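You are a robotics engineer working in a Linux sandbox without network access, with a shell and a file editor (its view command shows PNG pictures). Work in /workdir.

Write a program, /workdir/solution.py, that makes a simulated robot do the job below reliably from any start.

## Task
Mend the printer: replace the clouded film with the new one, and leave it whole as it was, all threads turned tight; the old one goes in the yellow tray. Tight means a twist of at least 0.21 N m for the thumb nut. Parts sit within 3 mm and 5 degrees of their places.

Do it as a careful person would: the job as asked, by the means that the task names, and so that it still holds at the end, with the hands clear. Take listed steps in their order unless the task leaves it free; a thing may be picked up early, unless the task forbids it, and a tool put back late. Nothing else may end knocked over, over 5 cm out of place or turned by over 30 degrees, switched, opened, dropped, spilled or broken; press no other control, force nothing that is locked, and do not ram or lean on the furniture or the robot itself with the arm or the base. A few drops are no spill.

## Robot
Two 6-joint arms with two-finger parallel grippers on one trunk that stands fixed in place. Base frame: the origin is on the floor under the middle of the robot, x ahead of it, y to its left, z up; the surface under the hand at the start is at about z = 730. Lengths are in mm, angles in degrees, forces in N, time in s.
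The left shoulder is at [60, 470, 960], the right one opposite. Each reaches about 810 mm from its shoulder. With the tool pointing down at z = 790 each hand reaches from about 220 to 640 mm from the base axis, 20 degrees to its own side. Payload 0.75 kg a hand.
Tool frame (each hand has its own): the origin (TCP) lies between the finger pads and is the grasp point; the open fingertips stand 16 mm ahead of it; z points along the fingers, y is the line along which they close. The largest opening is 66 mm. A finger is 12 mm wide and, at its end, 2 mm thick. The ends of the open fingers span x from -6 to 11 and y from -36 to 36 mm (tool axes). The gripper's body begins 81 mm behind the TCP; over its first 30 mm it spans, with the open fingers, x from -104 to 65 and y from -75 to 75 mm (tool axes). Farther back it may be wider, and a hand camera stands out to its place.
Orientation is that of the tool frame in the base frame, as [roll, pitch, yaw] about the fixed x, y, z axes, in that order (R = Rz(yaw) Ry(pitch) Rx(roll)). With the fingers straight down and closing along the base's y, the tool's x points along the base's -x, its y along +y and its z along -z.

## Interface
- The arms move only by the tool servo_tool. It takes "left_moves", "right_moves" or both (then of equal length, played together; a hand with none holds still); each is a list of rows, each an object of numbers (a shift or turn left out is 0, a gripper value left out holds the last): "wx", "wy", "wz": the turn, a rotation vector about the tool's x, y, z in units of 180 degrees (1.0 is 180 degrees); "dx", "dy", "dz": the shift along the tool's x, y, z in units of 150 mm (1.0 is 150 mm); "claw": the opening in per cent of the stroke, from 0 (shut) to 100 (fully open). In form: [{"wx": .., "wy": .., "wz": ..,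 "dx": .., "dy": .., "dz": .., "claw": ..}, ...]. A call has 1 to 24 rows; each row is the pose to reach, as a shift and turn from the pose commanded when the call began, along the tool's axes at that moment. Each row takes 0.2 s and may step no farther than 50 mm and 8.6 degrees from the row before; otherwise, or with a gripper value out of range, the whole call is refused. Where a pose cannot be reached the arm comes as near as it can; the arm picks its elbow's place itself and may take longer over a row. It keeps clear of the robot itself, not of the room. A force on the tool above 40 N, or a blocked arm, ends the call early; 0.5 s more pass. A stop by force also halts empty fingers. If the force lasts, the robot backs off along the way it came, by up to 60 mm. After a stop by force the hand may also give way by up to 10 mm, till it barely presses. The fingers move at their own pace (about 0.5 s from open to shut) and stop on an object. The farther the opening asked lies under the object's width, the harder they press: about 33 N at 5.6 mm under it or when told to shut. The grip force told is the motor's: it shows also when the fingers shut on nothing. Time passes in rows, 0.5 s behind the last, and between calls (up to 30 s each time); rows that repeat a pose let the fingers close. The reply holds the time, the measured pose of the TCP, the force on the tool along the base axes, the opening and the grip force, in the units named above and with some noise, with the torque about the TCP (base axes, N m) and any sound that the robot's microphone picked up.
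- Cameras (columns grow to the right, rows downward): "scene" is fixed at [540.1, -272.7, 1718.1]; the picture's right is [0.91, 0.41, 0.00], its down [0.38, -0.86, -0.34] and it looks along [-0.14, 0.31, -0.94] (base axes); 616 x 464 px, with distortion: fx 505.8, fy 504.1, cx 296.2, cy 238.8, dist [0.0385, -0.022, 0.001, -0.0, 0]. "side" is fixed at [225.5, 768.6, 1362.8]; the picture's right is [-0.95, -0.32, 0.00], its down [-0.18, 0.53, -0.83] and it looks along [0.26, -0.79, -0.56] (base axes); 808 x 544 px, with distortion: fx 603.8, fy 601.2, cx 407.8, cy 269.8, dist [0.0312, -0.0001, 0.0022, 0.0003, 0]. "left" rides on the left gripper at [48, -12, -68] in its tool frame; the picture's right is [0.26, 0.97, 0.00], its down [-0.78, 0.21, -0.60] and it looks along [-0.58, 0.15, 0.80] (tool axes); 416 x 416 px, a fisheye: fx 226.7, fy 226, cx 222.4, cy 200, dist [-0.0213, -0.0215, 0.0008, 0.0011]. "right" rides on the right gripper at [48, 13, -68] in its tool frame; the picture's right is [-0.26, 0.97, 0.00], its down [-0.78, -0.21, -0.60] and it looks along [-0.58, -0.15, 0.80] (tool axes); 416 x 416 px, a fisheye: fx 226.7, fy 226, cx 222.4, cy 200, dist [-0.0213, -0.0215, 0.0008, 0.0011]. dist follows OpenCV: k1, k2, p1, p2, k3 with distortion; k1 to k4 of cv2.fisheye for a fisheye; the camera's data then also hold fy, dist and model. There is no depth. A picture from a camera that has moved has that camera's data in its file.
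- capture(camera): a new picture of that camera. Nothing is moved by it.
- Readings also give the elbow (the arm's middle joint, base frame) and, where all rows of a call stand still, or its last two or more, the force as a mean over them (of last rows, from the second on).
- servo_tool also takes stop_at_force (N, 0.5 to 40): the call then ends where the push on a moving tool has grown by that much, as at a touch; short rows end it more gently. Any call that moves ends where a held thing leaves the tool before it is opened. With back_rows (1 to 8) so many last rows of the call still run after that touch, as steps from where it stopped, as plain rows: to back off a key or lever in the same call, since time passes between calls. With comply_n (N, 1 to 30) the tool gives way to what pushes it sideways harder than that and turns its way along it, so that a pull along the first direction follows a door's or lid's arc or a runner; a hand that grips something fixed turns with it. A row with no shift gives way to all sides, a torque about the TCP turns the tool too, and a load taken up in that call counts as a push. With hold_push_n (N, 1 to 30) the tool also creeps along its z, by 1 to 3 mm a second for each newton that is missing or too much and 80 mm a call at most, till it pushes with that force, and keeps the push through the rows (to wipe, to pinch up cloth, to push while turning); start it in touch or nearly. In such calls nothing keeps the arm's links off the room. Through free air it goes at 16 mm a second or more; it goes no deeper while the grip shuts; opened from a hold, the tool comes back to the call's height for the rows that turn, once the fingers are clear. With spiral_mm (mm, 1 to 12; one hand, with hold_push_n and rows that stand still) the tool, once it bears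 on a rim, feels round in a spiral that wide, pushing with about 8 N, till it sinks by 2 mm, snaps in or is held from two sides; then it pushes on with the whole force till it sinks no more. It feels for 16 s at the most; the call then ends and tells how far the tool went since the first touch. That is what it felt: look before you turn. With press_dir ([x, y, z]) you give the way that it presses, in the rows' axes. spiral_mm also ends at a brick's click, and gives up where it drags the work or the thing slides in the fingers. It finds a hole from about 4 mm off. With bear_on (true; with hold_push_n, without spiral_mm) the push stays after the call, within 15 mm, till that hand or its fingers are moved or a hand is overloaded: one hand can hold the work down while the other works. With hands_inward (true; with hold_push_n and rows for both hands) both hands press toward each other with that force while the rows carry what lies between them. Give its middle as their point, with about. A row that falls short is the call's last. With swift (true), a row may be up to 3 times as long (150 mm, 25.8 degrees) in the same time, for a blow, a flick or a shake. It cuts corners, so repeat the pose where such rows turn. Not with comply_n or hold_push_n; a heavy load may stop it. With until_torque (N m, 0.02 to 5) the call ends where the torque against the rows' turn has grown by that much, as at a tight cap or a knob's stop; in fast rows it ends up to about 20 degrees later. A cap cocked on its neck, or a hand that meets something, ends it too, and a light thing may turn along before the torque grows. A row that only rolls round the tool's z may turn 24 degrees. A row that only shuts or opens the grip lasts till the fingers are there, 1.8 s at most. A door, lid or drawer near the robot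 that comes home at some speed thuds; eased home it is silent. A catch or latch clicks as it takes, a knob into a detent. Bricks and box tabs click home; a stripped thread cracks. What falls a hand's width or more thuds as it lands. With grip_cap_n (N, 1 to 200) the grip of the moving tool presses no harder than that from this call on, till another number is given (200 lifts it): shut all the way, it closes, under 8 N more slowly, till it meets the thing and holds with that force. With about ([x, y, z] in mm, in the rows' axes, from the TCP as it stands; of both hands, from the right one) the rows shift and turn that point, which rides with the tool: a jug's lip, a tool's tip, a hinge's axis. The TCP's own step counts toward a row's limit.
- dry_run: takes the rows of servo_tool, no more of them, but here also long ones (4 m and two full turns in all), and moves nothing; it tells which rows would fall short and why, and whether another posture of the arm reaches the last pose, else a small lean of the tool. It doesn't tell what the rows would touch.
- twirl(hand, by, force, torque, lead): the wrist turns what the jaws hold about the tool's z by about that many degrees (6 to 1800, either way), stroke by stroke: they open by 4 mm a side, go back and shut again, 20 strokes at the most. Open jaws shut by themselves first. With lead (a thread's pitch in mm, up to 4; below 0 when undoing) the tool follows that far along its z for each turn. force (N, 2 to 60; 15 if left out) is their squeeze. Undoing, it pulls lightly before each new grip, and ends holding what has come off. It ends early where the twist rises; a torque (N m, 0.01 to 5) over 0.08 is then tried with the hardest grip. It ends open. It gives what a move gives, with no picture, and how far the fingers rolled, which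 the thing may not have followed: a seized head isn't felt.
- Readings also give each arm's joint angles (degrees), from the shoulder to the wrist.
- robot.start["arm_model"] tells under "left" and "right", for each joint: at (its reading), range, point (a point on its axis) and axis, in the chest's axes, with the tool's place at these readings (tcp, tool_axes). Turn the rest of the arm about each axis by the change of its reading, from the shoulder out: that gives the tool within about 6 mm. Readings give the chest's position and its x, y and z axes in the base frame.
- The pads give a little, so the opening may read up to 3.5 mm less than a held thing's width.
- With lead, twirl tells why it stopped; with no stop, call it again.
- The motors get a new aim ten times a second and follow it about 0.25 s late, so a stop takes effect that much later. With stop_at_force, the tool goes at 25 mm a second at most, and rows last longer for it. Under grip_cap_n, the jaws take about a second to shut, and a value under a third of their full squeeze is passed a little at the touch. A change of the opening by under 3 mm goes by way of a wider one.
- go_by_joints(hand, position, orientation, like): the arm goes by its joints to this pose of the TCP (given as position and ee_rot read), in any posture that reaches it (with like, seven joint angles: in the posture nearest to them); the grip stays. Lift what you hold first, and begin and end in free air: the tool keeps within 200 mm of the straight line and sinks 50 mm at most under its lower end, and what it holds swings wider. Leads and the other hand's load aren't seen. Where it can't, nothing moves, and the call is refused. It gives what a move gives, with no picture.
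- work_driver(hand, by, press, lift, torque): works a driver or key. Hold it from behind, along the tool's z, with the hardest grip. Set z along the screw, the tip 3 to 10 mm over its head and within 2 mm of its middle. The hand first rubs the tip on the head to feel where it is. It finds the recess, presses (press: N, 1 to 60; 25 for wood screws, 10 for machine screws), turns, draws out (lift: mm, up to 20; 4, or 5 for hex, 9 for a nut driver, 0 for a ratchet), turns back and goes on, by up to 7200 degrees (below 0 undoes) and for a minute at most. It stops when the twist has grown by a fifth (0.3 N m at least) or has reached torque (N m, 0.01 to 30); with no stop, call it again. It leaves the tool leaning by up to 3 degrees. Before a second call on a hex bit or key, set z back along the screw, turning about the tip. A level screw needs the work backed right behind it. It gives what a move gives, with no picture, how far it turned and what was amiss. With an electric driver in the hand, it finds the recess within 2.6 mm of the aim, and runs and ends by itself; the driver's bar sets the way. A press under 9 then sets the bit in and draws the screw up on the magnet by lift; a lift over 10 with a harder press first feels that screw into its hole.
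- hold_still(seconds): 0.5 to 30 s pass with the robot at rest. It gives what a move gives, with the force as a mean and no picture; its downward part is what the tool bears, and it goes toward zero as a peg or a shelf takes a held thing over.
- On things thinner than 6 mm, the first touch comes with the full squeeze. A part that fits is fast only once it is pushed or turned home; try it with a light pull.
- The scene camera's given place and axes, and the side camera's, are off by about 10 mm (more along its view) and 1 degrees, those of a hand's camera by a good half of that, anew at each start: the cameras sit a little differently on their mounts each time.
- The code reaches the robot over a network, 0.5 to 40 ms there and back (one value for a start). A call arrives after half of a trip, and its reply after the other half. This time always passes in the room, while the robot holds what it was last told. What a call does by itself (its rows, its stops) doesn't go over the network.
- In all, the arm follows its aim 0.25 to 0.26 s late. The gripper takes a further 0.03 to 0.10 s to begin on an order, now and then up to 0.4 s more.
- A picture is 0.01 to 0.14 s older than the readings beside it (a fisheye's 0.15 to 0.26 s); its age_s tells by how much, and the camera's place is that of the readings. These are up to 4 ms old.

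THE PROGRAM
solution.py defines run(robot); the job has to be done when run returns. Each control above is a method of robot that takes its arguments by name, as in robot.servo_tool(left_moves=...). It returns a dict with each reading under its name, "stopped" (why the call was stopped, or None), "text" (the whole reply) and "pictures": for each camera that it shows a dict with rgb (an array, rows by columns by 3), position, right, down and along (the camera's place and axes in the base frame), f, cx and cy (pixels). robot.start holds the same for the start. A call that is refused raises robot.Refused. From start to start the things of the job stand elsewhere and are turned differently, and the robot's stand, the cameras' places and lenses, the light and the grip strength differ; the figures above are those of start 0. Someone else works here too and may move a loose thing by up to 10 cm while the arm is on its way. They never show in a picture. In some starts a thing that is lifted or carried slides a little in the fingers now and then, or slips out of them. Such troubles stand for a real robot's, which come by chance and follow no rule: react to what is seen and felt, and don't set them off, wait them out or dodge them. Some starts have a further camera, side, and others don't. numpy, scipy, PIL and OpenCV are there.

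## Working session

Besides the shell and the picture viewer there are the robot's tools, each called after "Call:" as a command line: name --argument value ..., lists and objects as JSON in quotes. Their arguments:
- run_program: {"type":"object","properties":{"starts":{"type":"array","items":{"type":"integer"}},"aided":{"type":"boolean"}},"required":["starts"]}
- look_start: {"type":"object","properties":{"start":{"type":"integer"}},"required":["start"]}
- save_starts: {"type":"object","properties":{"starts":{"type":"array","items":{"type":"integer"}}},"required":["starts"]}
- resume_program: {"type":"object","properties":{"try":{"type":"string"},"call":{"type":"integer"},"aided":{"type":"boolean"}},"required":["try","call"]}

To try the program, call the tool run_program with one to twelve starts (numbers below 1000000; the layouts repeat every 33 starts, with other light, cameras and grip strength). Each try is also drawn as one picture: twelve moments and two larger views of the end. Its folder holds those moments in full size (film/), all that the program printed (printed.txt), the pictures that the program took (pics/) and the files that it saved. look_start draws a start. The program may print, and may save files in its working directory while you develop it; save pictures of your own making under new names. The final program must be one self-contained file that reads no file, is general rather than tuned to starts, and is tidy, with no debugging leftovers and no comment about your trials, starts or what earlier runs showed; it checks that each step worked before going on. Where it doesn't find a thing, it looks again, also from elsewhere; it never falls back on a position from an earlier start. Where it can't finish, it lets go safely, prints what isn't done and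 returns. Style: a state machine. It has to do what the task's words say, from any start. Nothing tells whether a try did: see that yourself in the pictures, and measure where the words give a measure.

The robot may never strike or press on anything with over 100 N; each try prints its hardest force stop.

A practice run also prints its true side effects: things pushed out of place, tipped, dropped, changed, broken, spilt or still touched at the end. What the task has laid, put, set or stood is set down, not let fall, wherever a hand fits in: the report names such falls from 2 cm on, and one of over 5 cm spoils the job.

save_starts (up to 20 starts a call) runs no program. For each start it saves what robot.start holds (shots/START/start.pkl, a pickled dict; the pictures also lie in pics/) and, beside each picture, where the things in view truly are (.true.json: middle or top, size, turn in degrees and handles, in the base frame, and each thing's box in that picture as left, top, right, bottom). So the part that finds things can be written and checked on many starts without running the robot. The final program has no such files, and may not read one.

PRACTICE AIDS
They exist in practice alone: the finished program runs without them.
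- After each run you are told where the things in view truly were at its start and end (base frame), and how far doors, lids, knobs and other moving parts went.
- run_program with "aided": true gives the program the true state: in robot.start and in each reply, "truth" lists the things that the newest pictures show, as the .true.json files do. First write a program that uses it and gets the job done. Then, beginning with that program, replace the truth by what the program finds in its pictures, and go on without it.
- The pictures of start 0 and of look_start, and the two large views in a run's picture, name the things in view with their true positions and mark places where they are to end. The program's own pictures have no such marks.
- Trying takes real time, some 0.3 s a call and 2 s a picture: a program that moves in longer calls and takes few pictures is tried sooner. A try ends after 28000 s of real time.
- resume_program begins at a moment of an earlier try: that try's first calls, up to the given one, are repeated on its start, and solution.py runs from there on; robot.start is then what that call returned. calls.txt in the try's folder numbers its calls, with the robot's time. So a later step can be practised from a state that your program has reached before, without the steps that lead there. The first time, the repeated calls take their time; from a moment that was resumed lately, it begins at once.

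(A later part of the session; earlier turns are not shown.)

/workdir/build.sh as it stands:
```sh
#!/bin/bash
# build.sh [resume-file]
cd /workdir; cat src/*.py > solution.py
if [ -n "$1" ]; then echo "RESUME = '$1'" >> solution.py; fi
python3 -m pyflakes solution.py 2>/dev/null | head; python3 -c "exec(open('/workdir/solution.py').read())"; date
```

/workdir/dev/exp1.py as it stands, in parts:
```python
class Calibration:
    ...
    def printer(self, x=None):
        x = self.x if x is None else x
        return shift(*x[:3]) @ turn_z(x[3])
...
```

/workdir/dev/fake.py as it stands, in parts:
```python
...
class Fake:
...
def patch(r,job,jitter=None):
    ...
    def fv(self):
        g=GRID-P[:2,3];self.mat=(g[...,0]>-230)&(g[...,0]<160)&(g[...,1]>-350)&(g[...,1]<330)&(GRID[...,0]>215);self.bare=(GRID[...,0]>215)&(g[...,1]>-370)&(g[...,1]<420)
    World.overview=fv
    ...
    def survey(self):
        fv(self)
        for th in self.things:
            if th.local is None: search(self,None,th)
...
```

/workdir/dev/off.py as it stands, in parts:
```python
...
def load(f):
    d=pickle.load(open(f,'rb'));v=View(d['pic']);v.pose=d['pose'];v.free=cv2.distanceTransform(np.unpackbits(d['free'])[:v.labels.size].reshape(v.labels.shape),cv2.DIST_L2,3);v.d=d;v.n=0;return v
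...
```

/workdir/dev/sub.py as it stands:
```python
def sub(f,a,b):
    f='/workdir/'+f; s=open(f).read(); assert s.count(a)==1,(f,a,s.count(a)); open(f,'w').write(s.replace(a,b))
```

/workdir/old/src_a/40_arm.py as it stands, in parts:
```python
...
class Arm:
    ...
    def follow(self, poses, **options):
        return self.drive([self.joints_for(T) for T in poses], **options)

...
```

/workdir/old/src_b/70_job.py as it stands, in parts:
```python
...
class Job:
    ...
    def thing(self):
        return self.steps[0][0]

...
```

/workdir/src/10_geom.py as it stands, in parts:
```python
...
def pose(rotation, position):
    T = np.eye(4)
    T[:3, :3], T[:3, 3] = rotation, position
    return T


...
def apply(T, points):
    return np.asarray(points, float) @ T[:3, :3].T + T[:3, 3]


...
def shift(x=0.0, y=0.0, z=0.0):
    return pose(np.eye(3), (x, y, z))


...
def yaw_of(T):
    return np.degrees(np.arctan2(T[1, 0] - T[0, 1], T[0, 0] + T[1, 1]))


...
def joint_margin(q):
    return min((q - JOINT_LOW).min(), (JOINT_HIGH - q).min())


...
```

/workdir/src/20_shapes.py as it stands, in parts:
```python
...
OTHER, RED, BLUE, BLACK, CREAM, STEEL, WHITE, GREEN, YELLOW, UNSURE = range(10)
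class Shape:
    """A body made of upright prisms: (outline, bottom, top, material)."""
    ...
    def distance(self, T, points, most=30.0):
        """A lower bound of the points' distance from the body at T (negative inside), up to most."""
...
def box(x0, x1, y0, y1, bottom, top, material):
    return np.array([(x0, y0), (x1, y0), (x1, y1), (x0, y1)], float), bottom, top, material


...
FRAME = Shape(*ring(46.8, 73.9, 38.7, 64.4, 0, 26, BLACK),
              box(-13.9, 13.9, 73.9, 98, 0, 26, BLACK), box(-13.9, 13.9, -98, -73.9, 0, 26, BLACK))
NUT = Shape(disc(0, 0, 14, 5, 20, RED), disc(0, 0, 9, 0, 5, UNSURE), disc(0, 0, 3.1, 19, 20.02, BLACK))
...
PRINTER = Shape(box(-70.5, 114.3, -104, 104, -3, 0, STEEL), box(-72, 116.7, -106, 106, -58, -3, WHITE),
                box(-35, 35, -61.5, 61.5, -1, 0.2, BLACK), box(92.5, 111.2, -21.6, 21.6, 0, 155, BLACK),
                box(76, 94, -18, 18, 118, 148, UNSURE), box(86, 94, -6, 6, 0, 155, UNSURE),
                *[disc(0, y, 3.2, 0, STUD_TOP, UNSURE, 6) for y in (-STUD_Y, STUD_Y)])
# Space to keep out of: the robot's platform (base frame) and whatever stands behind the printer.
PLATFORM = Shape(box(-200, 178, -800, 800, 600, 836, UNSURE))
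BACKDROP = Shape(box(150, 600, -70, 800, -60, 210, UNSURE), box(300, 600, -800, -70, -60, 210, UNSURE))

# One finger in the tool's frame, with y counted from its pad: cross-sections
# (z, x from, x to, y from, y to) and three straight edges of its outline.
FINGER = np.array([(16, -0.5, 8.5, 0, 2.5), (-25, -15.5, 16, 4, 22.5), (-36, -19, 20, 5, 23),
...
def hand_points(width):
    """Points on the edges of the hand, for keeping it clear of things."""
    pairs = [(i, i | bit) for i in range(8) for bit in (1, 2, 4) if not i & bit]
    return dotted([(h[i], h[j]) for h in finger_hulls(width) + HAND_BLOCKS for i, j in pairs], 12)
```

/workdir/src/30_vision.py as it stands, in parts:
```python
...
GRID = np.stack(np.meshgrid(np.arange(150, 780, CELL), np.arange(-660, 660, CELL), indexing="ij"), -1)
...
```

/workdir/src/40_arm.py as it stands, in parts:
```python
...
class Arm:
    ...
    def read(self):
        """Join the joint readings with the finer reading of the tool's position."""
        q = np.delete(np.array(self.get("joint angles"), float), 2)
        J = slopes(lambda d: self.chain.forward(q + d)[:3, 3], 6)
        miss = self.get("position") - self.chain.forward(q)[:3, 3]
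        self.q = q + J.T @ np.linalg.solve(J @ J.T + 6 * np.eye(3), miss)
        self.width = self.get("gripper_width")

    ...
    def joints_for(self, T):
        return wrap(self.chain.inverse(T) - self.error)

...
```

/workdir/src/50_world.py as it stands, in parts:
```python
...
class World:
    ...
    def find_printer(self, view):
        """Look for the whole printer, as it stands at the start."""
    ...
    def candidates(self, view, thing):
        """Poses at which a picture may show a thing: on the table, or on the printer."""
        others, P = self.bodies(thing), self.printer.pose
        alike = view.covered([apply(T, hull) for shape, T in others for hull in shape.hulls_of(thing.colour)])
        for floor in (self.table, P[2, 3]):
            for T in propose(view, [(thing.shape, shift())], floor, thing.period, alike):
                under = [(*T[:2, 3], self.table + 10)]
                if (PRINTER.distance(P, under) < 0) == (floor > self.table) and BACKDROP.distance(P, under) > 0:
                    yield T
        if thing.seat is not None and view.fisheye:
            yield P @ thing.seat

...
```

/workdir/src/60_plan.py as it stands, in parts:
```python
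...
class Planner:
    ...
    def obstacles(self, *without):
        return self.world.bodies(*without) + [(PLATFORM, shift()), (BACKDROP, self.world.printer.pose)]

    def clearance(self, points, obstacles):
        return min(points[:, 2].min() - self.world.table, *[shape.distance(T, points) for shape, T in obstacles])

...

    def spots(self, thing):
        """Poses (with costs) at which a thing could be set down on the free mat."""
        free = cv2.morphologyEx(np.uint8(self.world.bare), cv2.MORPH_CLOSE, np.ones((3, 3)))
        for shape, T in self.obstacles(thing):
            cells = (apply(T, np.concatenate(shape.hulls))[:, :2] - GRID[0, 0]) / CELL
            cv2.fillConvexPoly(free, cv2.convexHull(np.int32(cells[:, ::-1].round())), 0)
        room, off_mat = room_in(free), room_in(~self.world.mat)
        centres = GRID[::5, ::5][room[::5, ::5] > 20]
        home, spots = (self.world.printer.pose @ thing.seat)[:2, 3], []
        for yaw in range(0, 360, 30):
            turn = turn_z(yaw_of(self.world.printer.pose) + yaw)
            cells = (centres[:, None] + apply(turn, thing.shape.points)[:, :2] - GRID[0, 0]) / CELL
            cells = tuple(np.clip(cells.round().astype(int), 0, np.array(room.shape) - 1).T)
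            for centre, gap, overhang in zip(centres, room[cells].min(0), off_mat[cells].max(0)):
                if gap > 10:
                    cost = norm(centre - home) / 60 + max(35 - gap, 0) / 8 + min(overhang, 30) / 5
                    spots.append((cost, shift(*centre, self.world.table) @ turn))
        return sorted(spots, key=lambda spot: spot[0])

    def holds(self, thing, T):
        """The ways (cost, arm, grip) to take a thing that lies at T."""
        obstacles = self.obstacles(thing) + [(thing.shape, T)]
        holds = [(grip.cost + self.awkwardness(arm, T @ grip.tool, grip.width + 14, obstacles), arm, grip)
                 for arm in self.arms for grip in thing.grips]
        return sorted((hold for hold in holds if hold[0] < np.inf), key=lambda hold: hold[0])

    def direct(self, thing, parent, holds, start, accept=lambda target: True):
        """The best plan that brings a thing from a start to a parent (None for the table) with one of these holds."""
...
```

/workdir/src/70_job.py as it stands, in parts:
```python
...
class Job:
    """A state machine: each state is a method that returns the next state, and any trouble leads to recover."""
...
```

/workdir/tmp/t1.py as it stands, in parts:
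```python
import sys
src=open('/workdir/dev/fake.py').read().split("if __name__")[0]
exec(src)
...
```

```bash
cd /workdir && export OMP_NUM_THREADS=1 OPENBLAS_NUM_THREADS=1 && time python3 dev/fake.py 2>&1 | grep -v "^The new film is in" | uniq | cut -c1-260
```

```text
0 [433. -25.] sim 496 cpu 3 [('l', 0, 336), ('r', 0, 336)] [('l', -15, 0, -148, 115, 90), ('r', 75, 0, -133, -95, 120), ('r', 90, 0, -148, -245, 180), ('l', -90, 10), ('r', -90, 0), ('r', 90, 0)]
1 [ 433. -125.] sim 482 cpu 3 [('r', 0, 336), ('r', 0, 336)] [('r', 75, 0, -133, 110, 120), ('r', 75, 0, -103, -145, 120), ('r', -90, 0, -148, -25, 0), ('l', 90, -30), ('r', -90, 0), ('r', -90, 0)]
pick: there is no way to move the frame
The printer is not mended.
Not done: the frame is not taken off.
Not done: the clouded film is not put in the tray.
Not done: the new film is not fitted.
Not done: the right thumb nut is not fitted.
Not done: the left thumb nut is not fitted.
2 [383. -75.] sim 225 cpu 3 [('l', 0, 336), ('r', 0, 336)] [('l', -15, 0, -113, 120, 0), ('r', 75, 0, -98, -165, 120)]
pick: there is no way to move the frame
The printer is not mended.
Not done: the frame is not taken off.
Not done: the clouded film is not put in the tray.
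Not done: the new film is not fitted.
Not done: the right thumb nut is not fitted.
Not done: the left thumb nut is not fitted.
3 [383. -25.] sim 224 cpu 2 [('l', 0, 336), ('r', 0, 336)] [('l', -15, 0, -113, 115, 0), ('r', 75, 0, -113, -140, 120)]
4 [433.  25.] sim 498 cpu 3 [('l', 0, 336), ('r', 0, 336)] [('l', -15, 0, -148, 80, 90), ('r', 75, 0, -103, -145, 120), ('r', 90, 10, -148, -250, 180), ('l', -90, 0), ('r', 90, 10), ('r', 90, 10)]
5 [383.  25.] sim 483 cpu 3 [('l', 0, 336), ('r', 0, 336)] [('l', -15, 0, -113, 125, 0), ('r', 75, 0, 37, -190, 120), ('r', 90, 0, 67, -265, -60), ('l', -90, 0), ('r', 180, 10), ('r', 90, 0)]
pick: there is no way to move the frame
The printer is not mended.
Not done: the frame is not taken off.
Not done: the clouded film is not put in the tray.
Not done: the new film is not fitted.
Not done: the right thumb nut is not fitted.
Not done: the left thumb nut is not fitted.
6 [ 383. -125.] sim 221 cpu 3 [('r', 0, 336), ('r', 0, 336)] [('r', 75, 0, -113, 125, 60), ('r', 75, 0, 52, -190, 90)]
7 [433.  75.] sim 632 cpu 4 [('l', 0, 336), ('r', 10, 156)] [('l', -15, 0, -148, 120, 90), ('r', 45, 10, 17, -165, 60), ('l', -90, 0, -148, -30, 0), ('l', -90, 0), ('r', -90, -20), ('l', -90, 0)]
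8 [433.  25.] sim 489 cpu 3 [('l', 0, 336), ('r', 0, 336)] [('l', -15, 0, -148, 80, 90), ('r', 75, 0, -133, -85, 120), ('r', 90, 10, 92, -235, 0), ('l', -90, 0), ('r', -90, -10), ('r', 90, 10)]
pick: there is no way to move the frame
The printer is not mended.
Not done: the frame is not taken off.
Not done: the clouded film is not put in the tray.
Not done: the new film is not fitted.
Not done: the right thumb nut is not fitted.
Not done: the left thumb nut is not fitted.
9 [383. -75.] sim 225 cpu 3 [('l', 0, 336), ('r', 0, 336)] [('l', -15, 0, -113, 120, 0), ('r', 75, 0, -98, -165, 120)]
10 [483. -75.] sim 663 cpu 4 [('l', 30, 132), ('r', 0, 336)] [('l', -105, 30, -123, 75, 90), ('r', 75, 0, -108, -150, 120), ('r', 90, 0, -168, -45, 0), ('l', -90, 30), ('r', -90, 0), ('r', 90, 0)]
11 [433.  25.] sim 490 cpu 3 [('l', 0, 336), ('r', 0, 336)] [('l', -15, 0, -148, 80, 90), ('r', 75, 0, -103, -145, 120), ('r', 90, 10, 77, -220, 30), ('l', -90, 0), ('r', -90, -10), ('r', 90, 10)]
12 [433. -25.] sim 494 cpu 4 [('l', 0, 336), ('r', 0, 336)] [('l', -15, 0, -148, 115, 90), ('r', 75, 0, -43, -185, 120), ('r', 90, 0, -118, -230, 30), ('l', -90, 10), ('r', 90, 0), ('r', 90, 0)]
13 [ 433. -125.] sim 486 cpu 4 [('r', 0, 336), ('r', 0, 336)] [('r', 75, 0, -133, 110, 120), ('r', 75, 0, -28, -190, 90), ('r', -90, 10, -118, -220, 0), ('l', 90, -30), ('r', 90, 0), ('r', -90, 10)]
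14 [433. -25.] sim 484 cpu 3 [('l', 0, 336), ('r', 0, 336)] [('l', -15, 0, -148, 115, 90), ('r', 75, 0, -103, -155, 120), ('r', 90, 0, -148, -35, 0), ('l', -90, 10), ('r', 90, 0), ('r', 90, 0)]
15 [383. -25.] sim 495 cpu 3 [('l', 0, 336), ('r', 0, 336)] [('l', -15, 0, -113, 115, 0), ('r', 75, 0, 37, -185, 90), ('r', -90, 0, 67, -200, 60), ('l', -90, 0), ('r', 90, 0), ('r', -90, 0)]
16 [433. -75.] sim 639 cpu 4 [('l', 10, 156), ('r', 0, 336)] [('l', -45, 10, -118, 120, 60), ('r', 75, 0, -103, -150, 120), ('r', -90, 0, 92, -240, 0), ('l', 90, -20), ('r', 90, 0), ('r', -90, 0)]
17 [383.  25.] sim 489 cpu 3 [('l', 0, 336), ('r', 0, 336)] [('l', -15, 0, -113, 125, 0), ('r', 75, 0, 127, -205, 90), ('r', 90, 0, 22, -295, -90), ('l', -90, 0), ('r', -90, 0), ('r', 90, 0)]
pick: there is no way to move the frame
The printer is not mended.
Not done: the frame is not taken off.
Not done: the clouded film is not put in the tray.
Not done: the new film is not fitted.
Not done: the right thumb nut is not fitted.
Not done: the left thumb nut is not fitted.
18 [383.  75.] sim 219 cpu 3 [('l', 0, 336), ('l', 0, 336)] [('l', -15, 0, -113, 120, 0), ('l', -15, 0, -113, -90, 30)]
19 [383. -25.] sim 490 cpu 3 [('l', 0, 336), ('r', 0, 336)] [('l', -15, 0, -113, 115, 0), ('r', 75, 0, 112, -185, 90), ('r', 90, 0, 52, -305, -90), ('l', -90, 0), ('r', 90, 0), ('r', 90, 0)]
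20 [433. -25.] sim 488 cpu 3 [('l', 0, 336), ('r', 0, 336)] [('l', -15, 0, -148, 115, 90), ('r', 75, 0, -118, -140, 120), ('r', 90, 0, -103, -260, 60), ('l', -90, 10), ('r', 90, 0), ('r', 90, 0)]
21 [433.  25.] sim 488 cpu 3 [('l', 0, 336), ('r', 0, 336)] [('l', -15, 0, -148, 80, 90), ('r', 75, 0, -103, -145, 120), ('r', 90, 10, -88, -265, 60), ('l', -90, 0), ('r', -90, -10), ('r', 90, 10)]
pick: there is no way to move the frame
The printer is not mended.
Not done: the frame is not taken off.
Not done: the clouded film is not put in the tray.
Not done: the new film is not fitted.
Not done: the right thumb nut is not fitted.
Not done: the left thumb nut is not fitted.
22 [383. -75.] sim 225 cpu 3 [('l', 0, 336), ('r', 0, 336)] [('l', -15, 0, -113, 120, 0), ('r', 75, 0, -98, -165, 120)]
pick: there is no way to move the frame
The printer is not mended.
Not done: the frame is not taken off.
Not done: the clouded film is not put in the tray.
Not done: the new film is not fitted.
Not done: the right thumb nut is not fitted.
Not done: the left thumb nut is not fitted.
23 [383. -25.] sim 224 cpu 2 [('l', 0, 336), ('r', 0, 336)] [('l', -15, 0, -113, 115, 0), ('r', 75, 0, -53, -185, 120)]
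24 [483.  75.] sim 666 cpu 4 [('l', 0, 336), ('r', 30, 132)] [('l', -15, 0, -153, 90, 120), ('r', -15, 30, -48, -165, 90), ('l', -90, 0, -168, -60, 0), ('l', -90, 0), ('r', -90, -30), ('l', -90, 0)]
pick: there is no way to move the frame
The printer is not mended.
Not done: the frame is not taken off.
Not done: the clouded film is not put in the tray.
Not done: the new film is not fitted.
Not done: the right thumb nut is not fitted.
Not done: the left thumb nut is not fitted.
25 [383.  25.] sim 224 cpu 3 [('l', 0, 336), ('r', 0, 336)] [('l', -15, 0, -113, 125, 0), ('r', 75, 0, 7, -160, 30)]
26 [433. -75.] sim 635 cpu 4 [('l', 10, 156), ('r', 0, 336)] [('l', -45, 10, -118, 120, 60), ('r', 75, 0, -103, -150, 120), ('r', -90, 0, -118, -255, -30), ('l', 90, -20), ('r', 90, 0), ('r', -90, 0)]
27 [483. -75.] sim 665 cpu 4 [('l', 30, 132), ('r', 0, 336)] [('l', -105, 30, -123, 75, 90), ('r', 75, 0, -123, -120, 120), ('r', -90, 0, -168, -240, 0), ('l', -90, 30), ('r', 180, 10), ('r', -90, 0)]
pick: there is no way to move the frame
The printer is not mended.
Not done: the frame is not taken off.
Not done: the clouded film is not put in the tray.
Not done: the new film is not fitted.
Not done: the right thumb nut is not fitted.
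Not done: the left thumb nut is not fitted.
28 [383. -75.] sim 225 cpu 3 [('l', 0, 336), ('r', 0, 336)] [('l', -15, 0, -113, 120, 0), ('r', 75, 0, -98, -165, 120)]
29 [433.  75.] sim 632 cpu 4 [('l', 0, 336), ('r', 10, 156)] [('l', -15, 0, -148, 120, 90), ('r', 45, 10, 47, -195, 60), ('l', -90, 0, -148, -30, 0), ('l', -90, 0), ('r', -90, -20), ('l', -90, 0)]
pick: there is no way to move the frame
The printer is not mended.
Not done: the frame is not taken off.
Not done: the clouded film is not put in the tray.
Not done: the new film is not fitted.
Not done: the right thumb nut is not fitted.
Not done: the left thumb nut is not fitted.
30 [383.  75.] sim 219 cpu 3 [('l', 0, 336), ('l', 0, 336)] [('l', -15, 0, -113, 120, 0), ('l', -15, 0, -113, -90, 30)]
pick: there is no way to move the frame
The printer is not mended.
Not done: the frame is not taken off.
Not done: the clouded film is not put in the tray.
Not done: the new film is not fitted.
Not done: the right thumb nut is not fitted.
Not done: the left thumb nut is not fitted.
31 [383.  25.] sim 224 cpu 2 [('l', 0, 336), ('r', 0, 336)] [('l', -15, 0, -113, 125, 0), ('r', 75, 0, -128, -100, 120)]
32 [433. -75.] sim 623 cpu 4 [('l', 10, 156), ('r', 0, 336)] [('l', -45, 10, -118, 120, 60), ('r', 75, 0, 2, -195, 90), ('r', 90, 0, -118, -150, 30), ('l', 90, -20), ('r', 90, 0), ('r', 90, 0)]
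real	1m43.223s
user	1m40.479s
sys	0m1.125s
```

View /workdir/shots/6/pics/000_scene.png

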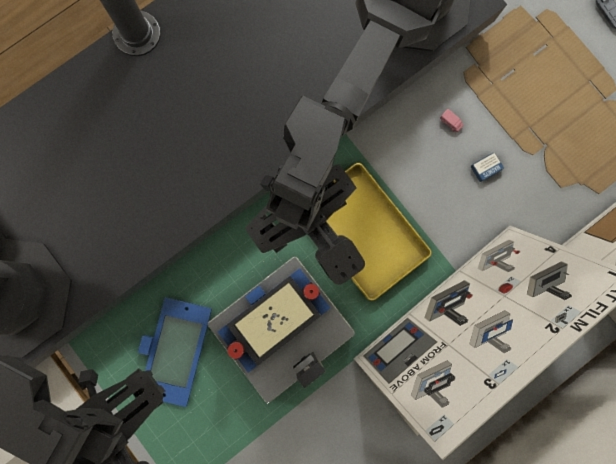

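```bash
cd /workdir && export OMP_NUM_THREADS=1 OPENBLAS_NUM_THREADS=1 && cat > tmp/e.py <<'EOF'
exec(open('/workdir/dev/sub.py').read())
sub('src/60_plan.py','''        free = cv2.morphologyEx(np.uint8(self.world.bare), cv2.MORPH_CLOSE, np.ones((3, 3)))
        for shape, T in self.obstacles(thing):
''','''        free = cv2.morphologyEx(np.uint8(self.world.bare), cv2.MORPH_CLOSE, np.ones((3, 3)))
        for shape, T in self.obstacles(thing) + self.reserved(thing):
''')
sub('src/60_plan.py','''    def spots(self, thing):
''','''    def reserved(self, thing):
        """The room on the table that a thing must leave for the steps that follow."""
        film, frame, reserved = self.world.new_film, self.world.frame, []
        if thing is not film:
            reserved.append((ROOM_AT_TAB, film.pose))
        if thing.shape is NUT and frame.mounted:
            plan = self.direct(frame, None, self.holds(frame, frame.pose), frame.pose)
            reserved += [(FRAME, plan.target)] if plan else []
        return reserved

    def spots(self, thing):
''')
sub('src/20_shapes.py','''
# One finger in the tool's frame''','''ROOM_AT_TAB = Shape(box(-90, -48, -20, 20, 0, 20, UNSURE))

# One finger in the tool's frame''')
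sub('dev/fake.py',"&(GRID[...,0]>215);self.bare=(GRID[...,0]>215)&","&(GRID[...,0]>182);self.bare=(GRID[...,0]>182)&")
EOF
python3 tmp/e.py; (python3 dev/fake.py 2 3 5 6 9 15 17 18 2>&1 | grep -v "^The new film is in\|^Not done\|not mended" | uniq | cut -c1-260) & (python3 dev/fake.py 19 22 23 25 28 30 31 0 2>&1 | grep -v "^The new film is in\|^Not done\|not mended" | uniq | cut -c1-260); wait
```

```text
2 [383. -75.] sim 504 cpu 4 [('l', 0, 336), ('r', 0, 336)] [('l', -15, 0, -113, 120, 0), ('r', 75, 0, 112, -165, 60), ('r', 90, 0, -128, -210, 180), ('l', 90, -10), ('r', 90, 0), ('r', 90, 0)]
3 [383. -25.] sim 498 cpu 4 [('l', 0, 336), ('r', 0, 336)] [('l', -15, 0, -113, 115, 0), ('r', 75, 0, -68, -275, 90), ('r', -90, 0, -143, -125, 180), ('l', -90, 0), ('r', 90, 0), ('r', -90, 0)]
5 [383.  25.] sim 482 cpu 3 [('l', 0, 336), ('r', 0, 336)] [('l', -15, 0, -113, 125, 0), ('r', 75, 0, -143, -70, 120), ('r', 90, 0, 52, -235, -30), ('l', -90, 0), ('r', 180, 10), ('r', 90, 0)]
6 [ 383. -125.] sim 476 cpu 3 [('r', 0, 336), ('r', 0, 336)] [('r', 75, 0, -128, 110, 120), ('r', 75, 0, -143, -55, 120), ('r', -90, 0, 97, -235, 0), ('l', -90, 30), ('r', -90, -10), ('r', -90, 0)]
9 [383. -75.] sim 496 cpu 3 [('l', 0, 336), ('r', 0, 336)] [('l', -15, 0, -113, 120, 0), ('r', 75, 0, -143, -75, 120), ('r', 90, 0, -113, -225, 180), ('l', 90, -10), ('r', 90, 0), ('r', 90, 0)]
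15 [383. -25.] sim 497 cpu 3 [('l', 0, 336), ('r', 0, 336)] [('l', -15, 0, -113, 115, 0), ('r', 75, 0, -113, -140, 120), ('r', -90, 0, 82, -230, 0), ('l', -90, 0), ('r', 90, 0), ('r', -90, 0)]
17 [383.  25.] sim 483 cpu 3 [('l', 0, 336), ('r', 0, 336)] [('l', -15, 0, -113, 125, 0), ('r', 75, 0, -143, -55, 120), ('r', 90, 0, 82, -280, -60), ('l', -90, 0), ('r', -90, 0), ('r', 90, 0)]
18 [383.  75.] sim 510 cpu 4 [('l', 0, 336), ('l', 0, 336)] [('l', -15, 0, -113, 120, 0), ('l', -15, 0, -113, -90, 30), ('r', 90, 10, -98, -270, 60), ('l', -90, 0), ('r', 90, -10, 82, -240, 180), ('r', 90, 10)]
19 [383. -25.] sim 495 cpu 3 [('l', 0, 336), ('r', 0, 336)] [('l', -15, 0, -113, 115, 0), ('r', 75, 0, -128, -95, 120), ('r', -90, 0, 112, -245, 0), ('l', -90, 0), ('r', 90, 0), ('r', -90, 0)]
22 [383. -75.] sim 501 cpu 4 [('l', 0, 336), ('r', 0, 336)] [('l', -15, 0, -113, 120, 0), ('r', 75, 0, 7, -165, 30), ('r', 90, 0, -113, -225, 180), ('l', 90, -10), ('r', 90, 0), ('r', 90, 0)]
23 [383. -25.] sim 490 cpu 3 [('l', 0, 336), ('r', 0, 336)] [('l', -15, 0, -113, 115, 0), ('r', 75, 0, -128, -95, 120), ('r', -90, 0, -68, -230, 0), ('l', -90, 0), ('r', 90, 0), ('r', -90, 0)]
25 [383.  25.] sim 495 cpu 5 [('l', 0, 336), ('r', 0, 336)] [('l', -15, 0, -113, 125, 0), ('r', 75, 0, 37, -160, 30), ('r', -90, -10, -143, -130, 180), ('l', -90, 0), ('r', 90, 0), ('r', -90, -10)]
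28 [383. -75.] sim 496 cpu 4 [('l', 0, 336), ('r', 0, 336)] [('l', -15, 0, -113, 120, 0), ('r', 75, 0, -143, -60, 120), ('r', 90, 0, -113, -210, 180), ('l', 90, -10), ('r', 90, 0), ('r', 90, 0)]
30 [383.  75.] sim 500 cpu 4 [('l', 0, 336), ('l', 0, 336)] [('l', -15, 0, -113, 120, 0), ('l', -15, 0, -143, 45, -150), ('l', -90, -10, -143, -120, 180), ('l', -90, 0), ('r', 90, 10), ('l', -90, -10)]
pick: there is no way to move the frame
31 [383.  25.] sim 224 cpu 3 [('l', 0, 336), ('r', 0, 336)] [('l', -15, 0, -113, 125, 0), ('r', 75, 0, -128, -100, 120)]
0 [433. -25.] sim 504 cpu 4 [('l', 0, 336), ('r', 0, 336)] [('l', -15, 0, -148, 115, 90), ('r', 75, 0, -163, 10, 120), ('r', -90, -10, -163, -140, 180), ('l', -90, 10), ('r', -90, 0), ('r', -90, -10)]
```

```bash
cd /workdir && python3 - <<'EOF'
import cv2,numpy as np
ims=[cv2.imread(f'shots/{i}/pics/000_scene.png') for i in (31,18,25,17)]
print([i.shape for i in ims])
ims=[cv2.resize(i,(616,464)) for i in ims]
cv2.imwrite('tmp/m.png',np.vstack([np.hstack(ims[:2]),np.hstack(ims[2:])]))
import json,glob
for i in range(33):
    T={}
    for f in glob.glob(f'shots/{i}/pics/*.true.json'):
        for t in json.load(open(f))['things']:
            if 'centre' in t: T[t['name']]=t
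    c=np.array(T['small printer']['centre'][:2])-(22,0)
    print(i,c,np.round(np.array(T['new film']['centre'][:2])-c),T['new film']['yaw'],end=' | ')
EOF
```

```text
[(464, 616, 3), (464, 616, 3), (464, 616, 3), (464, 616, 3)]
0 [433. -25.] [  25. -189.] 2.0 | 1 [ 433. -125.] [  26. -207.] -133.0 | 2 [383. -75.] [  19. -290.] 69.0 | 3 [383. -25.] [  44. -212.] -16.0 | 4 [433.  25.] [  77. -217.] 161.0 | 5 [383.  25.] [-106. -219.] -110.0 | 6 [ 383. -125.] [ -77. -200.] -51.0 | 7 [433.  75.] [ -50. -265.] -9.0 | 8 [433.  25.] [ -46. -249.] 73.0 | 9 [383. -75.] [  90. -261.] -20.0 | 10 [483. -75.] [ -71. -262.] 29.0 | 11 [433.  25.] [ -60. -310.] 30.0 | 12 [433. -25.] [  82. -207.] -87.0 | 13 [ 433. -125.] [ 100. -214.] 79.0 | 14 [433. -25.] [  -7. -318.] -93.0 | 15 [383. -25.] [ -74. -289.] 130.0 | 16 [433. -75.] [ -45. -323.] 74.0 | 17 [383.  25.] [ -26. -171.] -4.0 | 18 [383.  75.] [  23. -198.] 142.0 | 19 [383. -25.] [ -51. -189.] 11.0 | 20 [433. -25.] [  41. -185.] -9.0 | 21 [433.  25.] [  80. -208.] -31.0 | 22 [383. -75.] [  51. -309.] 104.0 | 23 [383. -25.] [  89. -231.] -130.0 | 24 [483.  75.] [  72. -263.] -65.0 | 25 [383.  25.] [  -8. -274.] -165.0 | 26 [433. -75.] [  76. -240.] 146.0 | 27 [483. -75.] [  22. -182.] -176.0 | 28 [383. -75.] [  67. -259.] 170.0 | 29 [433.  75.] [ -62. -229.] -82.0 | 30 [383.  75.] [   5. -257.] 156.0 | 31 [383.  25.] [  17. -204.] 10.0 | 32 [433. -75.] [ -51. -315.] -163.0 | 
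```

View /workdir/tmp/m.png

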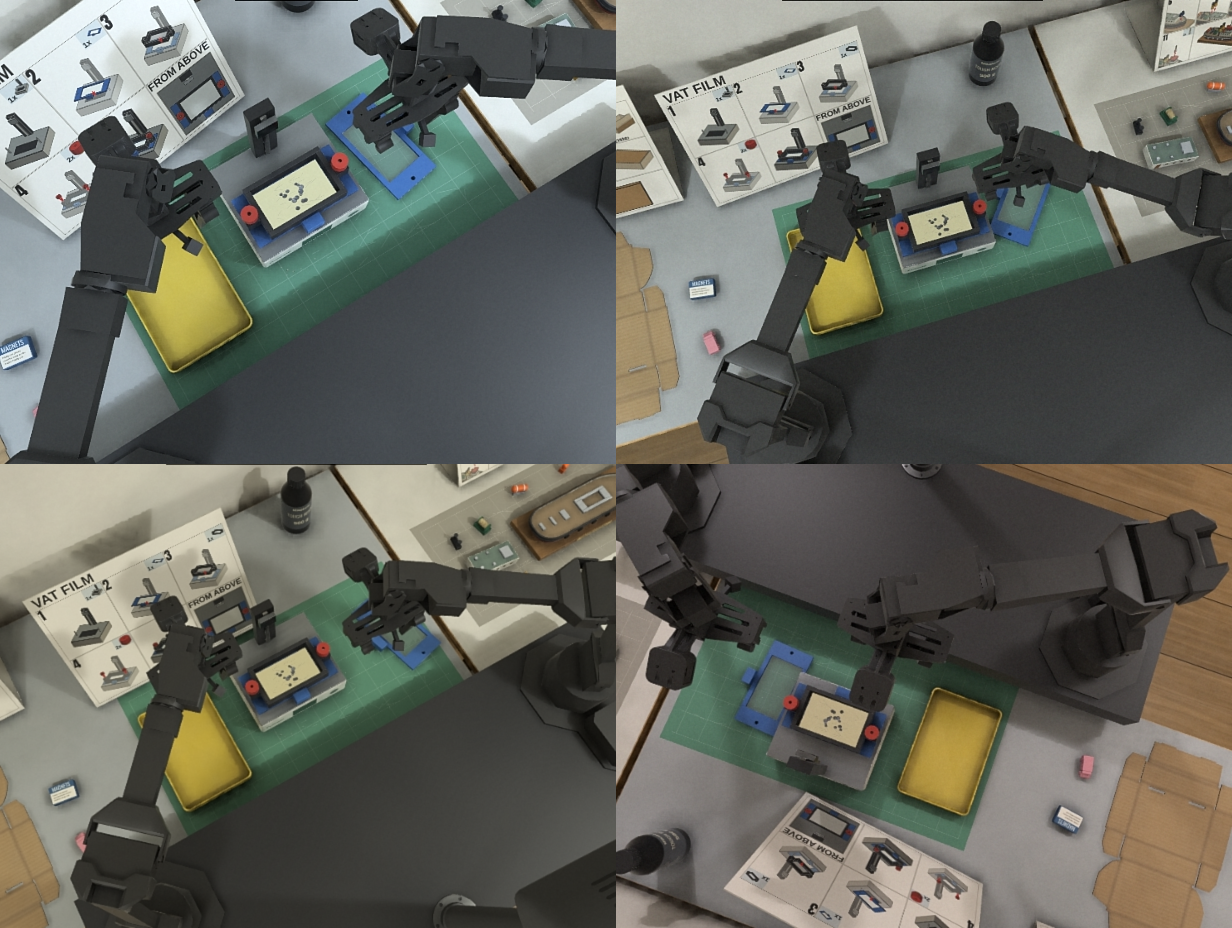

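```bash
cd /workdir && export OMP_NUM_THREADS=1 OPENBLAS_NUM_THREADS=1 && cat > tmp/e.py <<'EOF'
exec(open('/workdir/dev/sub.py').read())
sub('src/60_plan.py',"GRID[::5, ::5][room[::5, ::5] > 20]","GRID[::2, ::5][room[::2, ::5] > 20]")
sub('src/60_plan.py',"if gap > 10:","if gap > 8:")
EOF
python3 tmp/e.py; (python3 dev/fake.py 31 18 2>&1 | grep -v "^The new film is in\|^Not done\|not mended" | uniq | cut -c1-260) & (python3 dev/fake.py 25 30 2>&1 | grep -v "^The new film is in\|^Not done\|not mended" | uniq | cut -c1-260); wait; ./build.sh; echo "STOP_AFTER=2" >> solution.py
```

```text
pick: there is no way to move the frame
31 [383.  25.] sim 224 cpu 4 [('l', 0, 336), ('r', 0, 336)] [('l', -15, 0, -113, 125, 0), ('r', 75, 0, -125, -100, 120)]
18 [383.  75.] sim 510 cpu 5 [('l', 0, 336), ('l', 0, 336)] [('l', -15, 0, -119, 120, 0), ('l', -15, 0, -119, -90, 30), ('r', 90, 10, -95, -270, 60), ('l', -90, 0), ('r', 90, -10, 79, -240, 180), ('r', 90, 10)]
25 [383.  25.] sim 495 cpu 4 [('l', 0, 336), ('r', 0, 336)] [('l', -15, 0, -113, 125, 0), ('r', 75, 0, 31, -160, 30), ('r', -90, -10, -137, -130, 180), ('l', -90, 0), ('r', 90, 0), ('r', -90, -10)]
30 [383.  75.] sim 491 cpu 4 [('l', 0, 336), ('l', 0, 336)] [('l', -15, 0, -119, 120, 0), ('l', -15, 0, -119, 30, 30), ('l', -90, -10, -143, -120, 180), ('l', -90, 0), ('r', 90, 10), ('l', -90, -10)]
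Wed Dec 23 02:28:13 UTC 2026
```

```bash
cd /workdir && export OMP_NUM_THREADS=1 OPENBLAS_NUM_THREADS=1 && cat > tmp/t.py <<'EOF'
__name__='x'
exec(open('/workdir/dev/fake.py').read())
r=Fake(31);job=Job(r);patch(r,job);w=job.world;p=job.planner
w.find_printer(None);w.survey()
print(w.new_film.pose)
sp=p.spots(w.frame);print(len(sp))
H=p.holds(w.frame,w.frame.pose);print(len(H))
for c,T in sp[::max(1,len(sp)//25)]:
    best=[]
    ob=p.obstacles(w.frame)
    for hc,arm,g in H:
        A=T@g.tool;q=arm.joints_for(A)
        if joint_margin(q)>1 and q[2]>35:
            best.append((round(p.clearance(apply(A,hand_points(20)),ob),1),arm.name,round(joint_margin(arm.joints_for(shift(z=50)@A)))))
    print(round(c,1),T[:2,3]-w.printer.pose[:2,3],round(yaw_of(T)),sorted(best)[-2:])
EOF
python3 tmp/t.py
```

```text
[[  -0.17   -0.98    0.    398.26]
 [   0.98   -0.17    0.   -169.15]
 [   0.      0.      1.    730.  ]
 [   0.      0.      0.      1.  ]]
60
54
4.5 [-137.    5.] 0 [(np.float64(-5.3), 'left', 21), (np.float64(-5.3), 'right', 26)]
4.5 [-137.  -10.] 0 [(np.float64(-5.3), 'left', 22), (np.float64(-5.3), 'right', 25)]
4.5 [-137.   20.] 0 [(np.float64(-5.3), 'left', 20), (np.float64(-5.3), 'right', 28)]
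4.5 [-137.  -25.] 0 [(np.float64(-6.2), 'left', 23), (np.float64(-5.3), 'right', 23)]
4.6 [-137.   35.] 0 [(np.float64(-6.8), 'right', 28), (np.float64(-5.3), 'left', 19)]
4.6 [-137.  -40.] 0 [(np.float64(-5.5), 'right', 13), (np.float64(-5.3), 'right', 22)]
4.7 [-137.   50.] 0 [(np.float64(-3.5), 'left', 12), (np.float64(-2.3), 'left', 15)]
4.7 [-137.  -55.] 0 [(np.float64(-2.3), 'right', 13), (np.float64(-2.3), 'right', 21)]
4.8 [-137.  -70.] 0 [(np.float64(-2.3), 'right', 20), (np.float64(-1.4), 'right', 13)]
5.1 [-131.    5.] 0 [(np.float64(-11.3), 'right', 26), (np.float64(-11.3), 'right', 27)]
5.1 [-131.  -10.] 0 [(np.float64(-11.3), 'right', 24), (np.float64(-11.3), 'right', 25)]
5.2 [-131.   20.] 0 [(np.float64(-11.3), 'right', 27), (np.float64(-11.3), 'right', 28)]
5.2 [-131.  -25.] 0 [(np.float64(-11.3), 'right', 23), (np.float64(-11.3), 'right', 24)]
5.2 [-131.   35.] 0 [(np.float64(-11.3), 'right', 27), (np.float64(-11.3), 'right', 27)]
5.2 [-131.  -40.] 0 [(np.float64(-11.3), 'right', 23), (np.float64(-9.3), 'right', 12)]
5.3 [-131.   50.] 0 [(np.float64(-8.3), 'left', 18), (np.float64(-8.3), 'left', 19)]
5.3 [-131.  -55.] 0 [(np.float64(-8.3), 'right', 21), (np.float64(-8.3), 'right', 22)]
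5.3 [-143.    5.] 0 [(np.float64(-4.3), 'right', 25), (np.float64(-4.3), 'right', 26)]
5.3 [-143.  -10.] 0 [(np.float64(-4.3), 'right', 23), (np.float64(-4.3), 'right', 24)]
5.3 [-143.   20.] 0 [(np.float64(-4.3), 'right', 15), (np.float64(-4.3), 'right', 27)]
5.4 [-143.  -25.] 0 [(np.float64(-4.3), 'right', 22), (np.float64(-4.3), 'right', 23)]
5.4 [-143.   35.] 0 [(np.float64(-4.3), 'right', 17), (np.float64(-4.3), 'right', 28)]
5.4 [-143.  -40.] 0 [(np.float64(-4.3), 'right', 21), (np.float64(-4.3), 'right', 22)]
5.4 [-131.  -70.] 0 [(np.float64(-5.8), 'right', 13), (np.float64(-4.3), 'right', 14)]
5.5 [-143.   50.] 0 [(np.float64(-0.8), 'left', 18), (np.float64(-0.6), 'left', 15)]
5.5 [-143.  -55.] 0 [(np.float64(-0.8), 'right', 20), (np.float64(-0.6), 'right', 12)]
5.6 [-143.  -70.] 0 [(np.float64(-0.3), 'right', 19), (np.float64(1.6), 'right', 13)]
5.7 [-131.   65.] 0 [(np.float64(-8.3), 'left', 18), (np.float64(-6.4), 'left', 16)]
5.8 [-137.   65.] 0 [(np.float64(-2.3), 'left', 16), (np.float64(-2.3), 'left', 18)]
5.9 [-143.   65.] 0 [(np.float64(-0.3), 'left', 16), (np.float64(-0.3), 'left', 17)]
```

```bash
cd /workdir && export OMP_NUM_THREADS=1 OPENBLAS_NUM_THREADS=1 && cat > tmp/e.py <<'EOF'
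exec(open('/workdir/dev/sub.py').read())
sub('src/20_shapes.py',"""# Space to keep out of: the robot's platform (base frame) and whatever stands behind the printer.""",
"""# Space to keep out of: the robot's platform (base frame), and the leaflet and all else behind the printer.""")
sub('src/20_shapes.py',"BACKDROP = Shape(box(150, 600, -70, 800, -60, 210, UNSURE), box(300, 600, -800, -70, -60, 210, UNSURE))",
"BACKDROP = [Shape(box(150, 600, -70, 800, -60, 210, UNSURE)), Shape(box(300, 600, -800, -70, -60, 210, UNSURE))]")
sub('src/50_world.py',"""                if (PRINTER.distance(P, under) < 0) == (floor > self.table) and BACKDROP.distance(P, under) > 0:
""","""                on_printer = PRINTER.distance(P, under) < 0
                if on_printer == (floor > self.table) and all(shape.distance(P, under) > 0 for shape in BACKDROP):
""")
sub('src/60_plan.py',"[(PLATFORM, shift()), (BACKDROP, self.world.printer.pose)]","[(PLATFORM, shift())] + [(shape, self.world.printer.pose) for shape in BACKDROP]")
sub('src/60_plan.py',"GRID[::2, ::5][room[::2, ::5] > 20]","GRID[::3, ::5][room[::3, ::5] > 20]")
EOF
python3 tmp/e.py; (python3 dev/fake.py 31 18 2>&1 | grep -v "^The new film is in\|^Not done\|not mended" | uniq | cut -c1-260) & (python3 dev/fake.py 25 30 2>&1 | grep -v "^The new film is in\|^Not done\|not mended" | uniq | cut -c1-260); wait; ./build.sh; echo "STOP_AFTER=2" >> solution.py
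```

```text
set_down: the right arm finds no clear way
Traceback (most recent call last):
  File "/workdir/dev/fake.py", line 61, in <module>
    job.run()
    ~~~~~~~^^
  File "/workdir/src/70_job.py", line 30, in run
    state = state()
  File "/workdir/src/70_job.py", line 153, in find
    world.search(world.overview(), thing)
    ~~~~~~~~~~~~^^^^^^^^^^^^^^^^^^^^^^^^^
  File "/workdir/src/50_world.py", line 211, in search
    belief = spread((10, 10, 2, 1, 1, 10) if view.fisheye else (10, 10, 0.2, 0.1, 0.1, 10))
                                             ^^^^^^^^^^^^
AttributeError: 'NoneType' object has no attribute 'fisheye'
25 [383.  25.] sim 495 cpu 4 [('l', 0, 336), ('r', 0, 336)] [('l', -15, 0, -116, 125, 0), ('r', 75, 0, 28, -160, 30), ('r', -90, -10, -134, -130, 180), ('l', -90, 0), ('r', 90, 0), ('r', -90, -10)]
30 [383.  75.] sim 500 cpu 4 [('l', 0, 336), ('l', 0, 336)] [('l', -15, 0, -116, 120, 0), ('l', -15, 0, -134, 45, -150), ('l', -90, -10, -143, -120, 180), ('l', -90, 0), ('r', 90, 10), ('l', -90, -10)]
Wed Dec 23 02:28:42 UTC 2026
```

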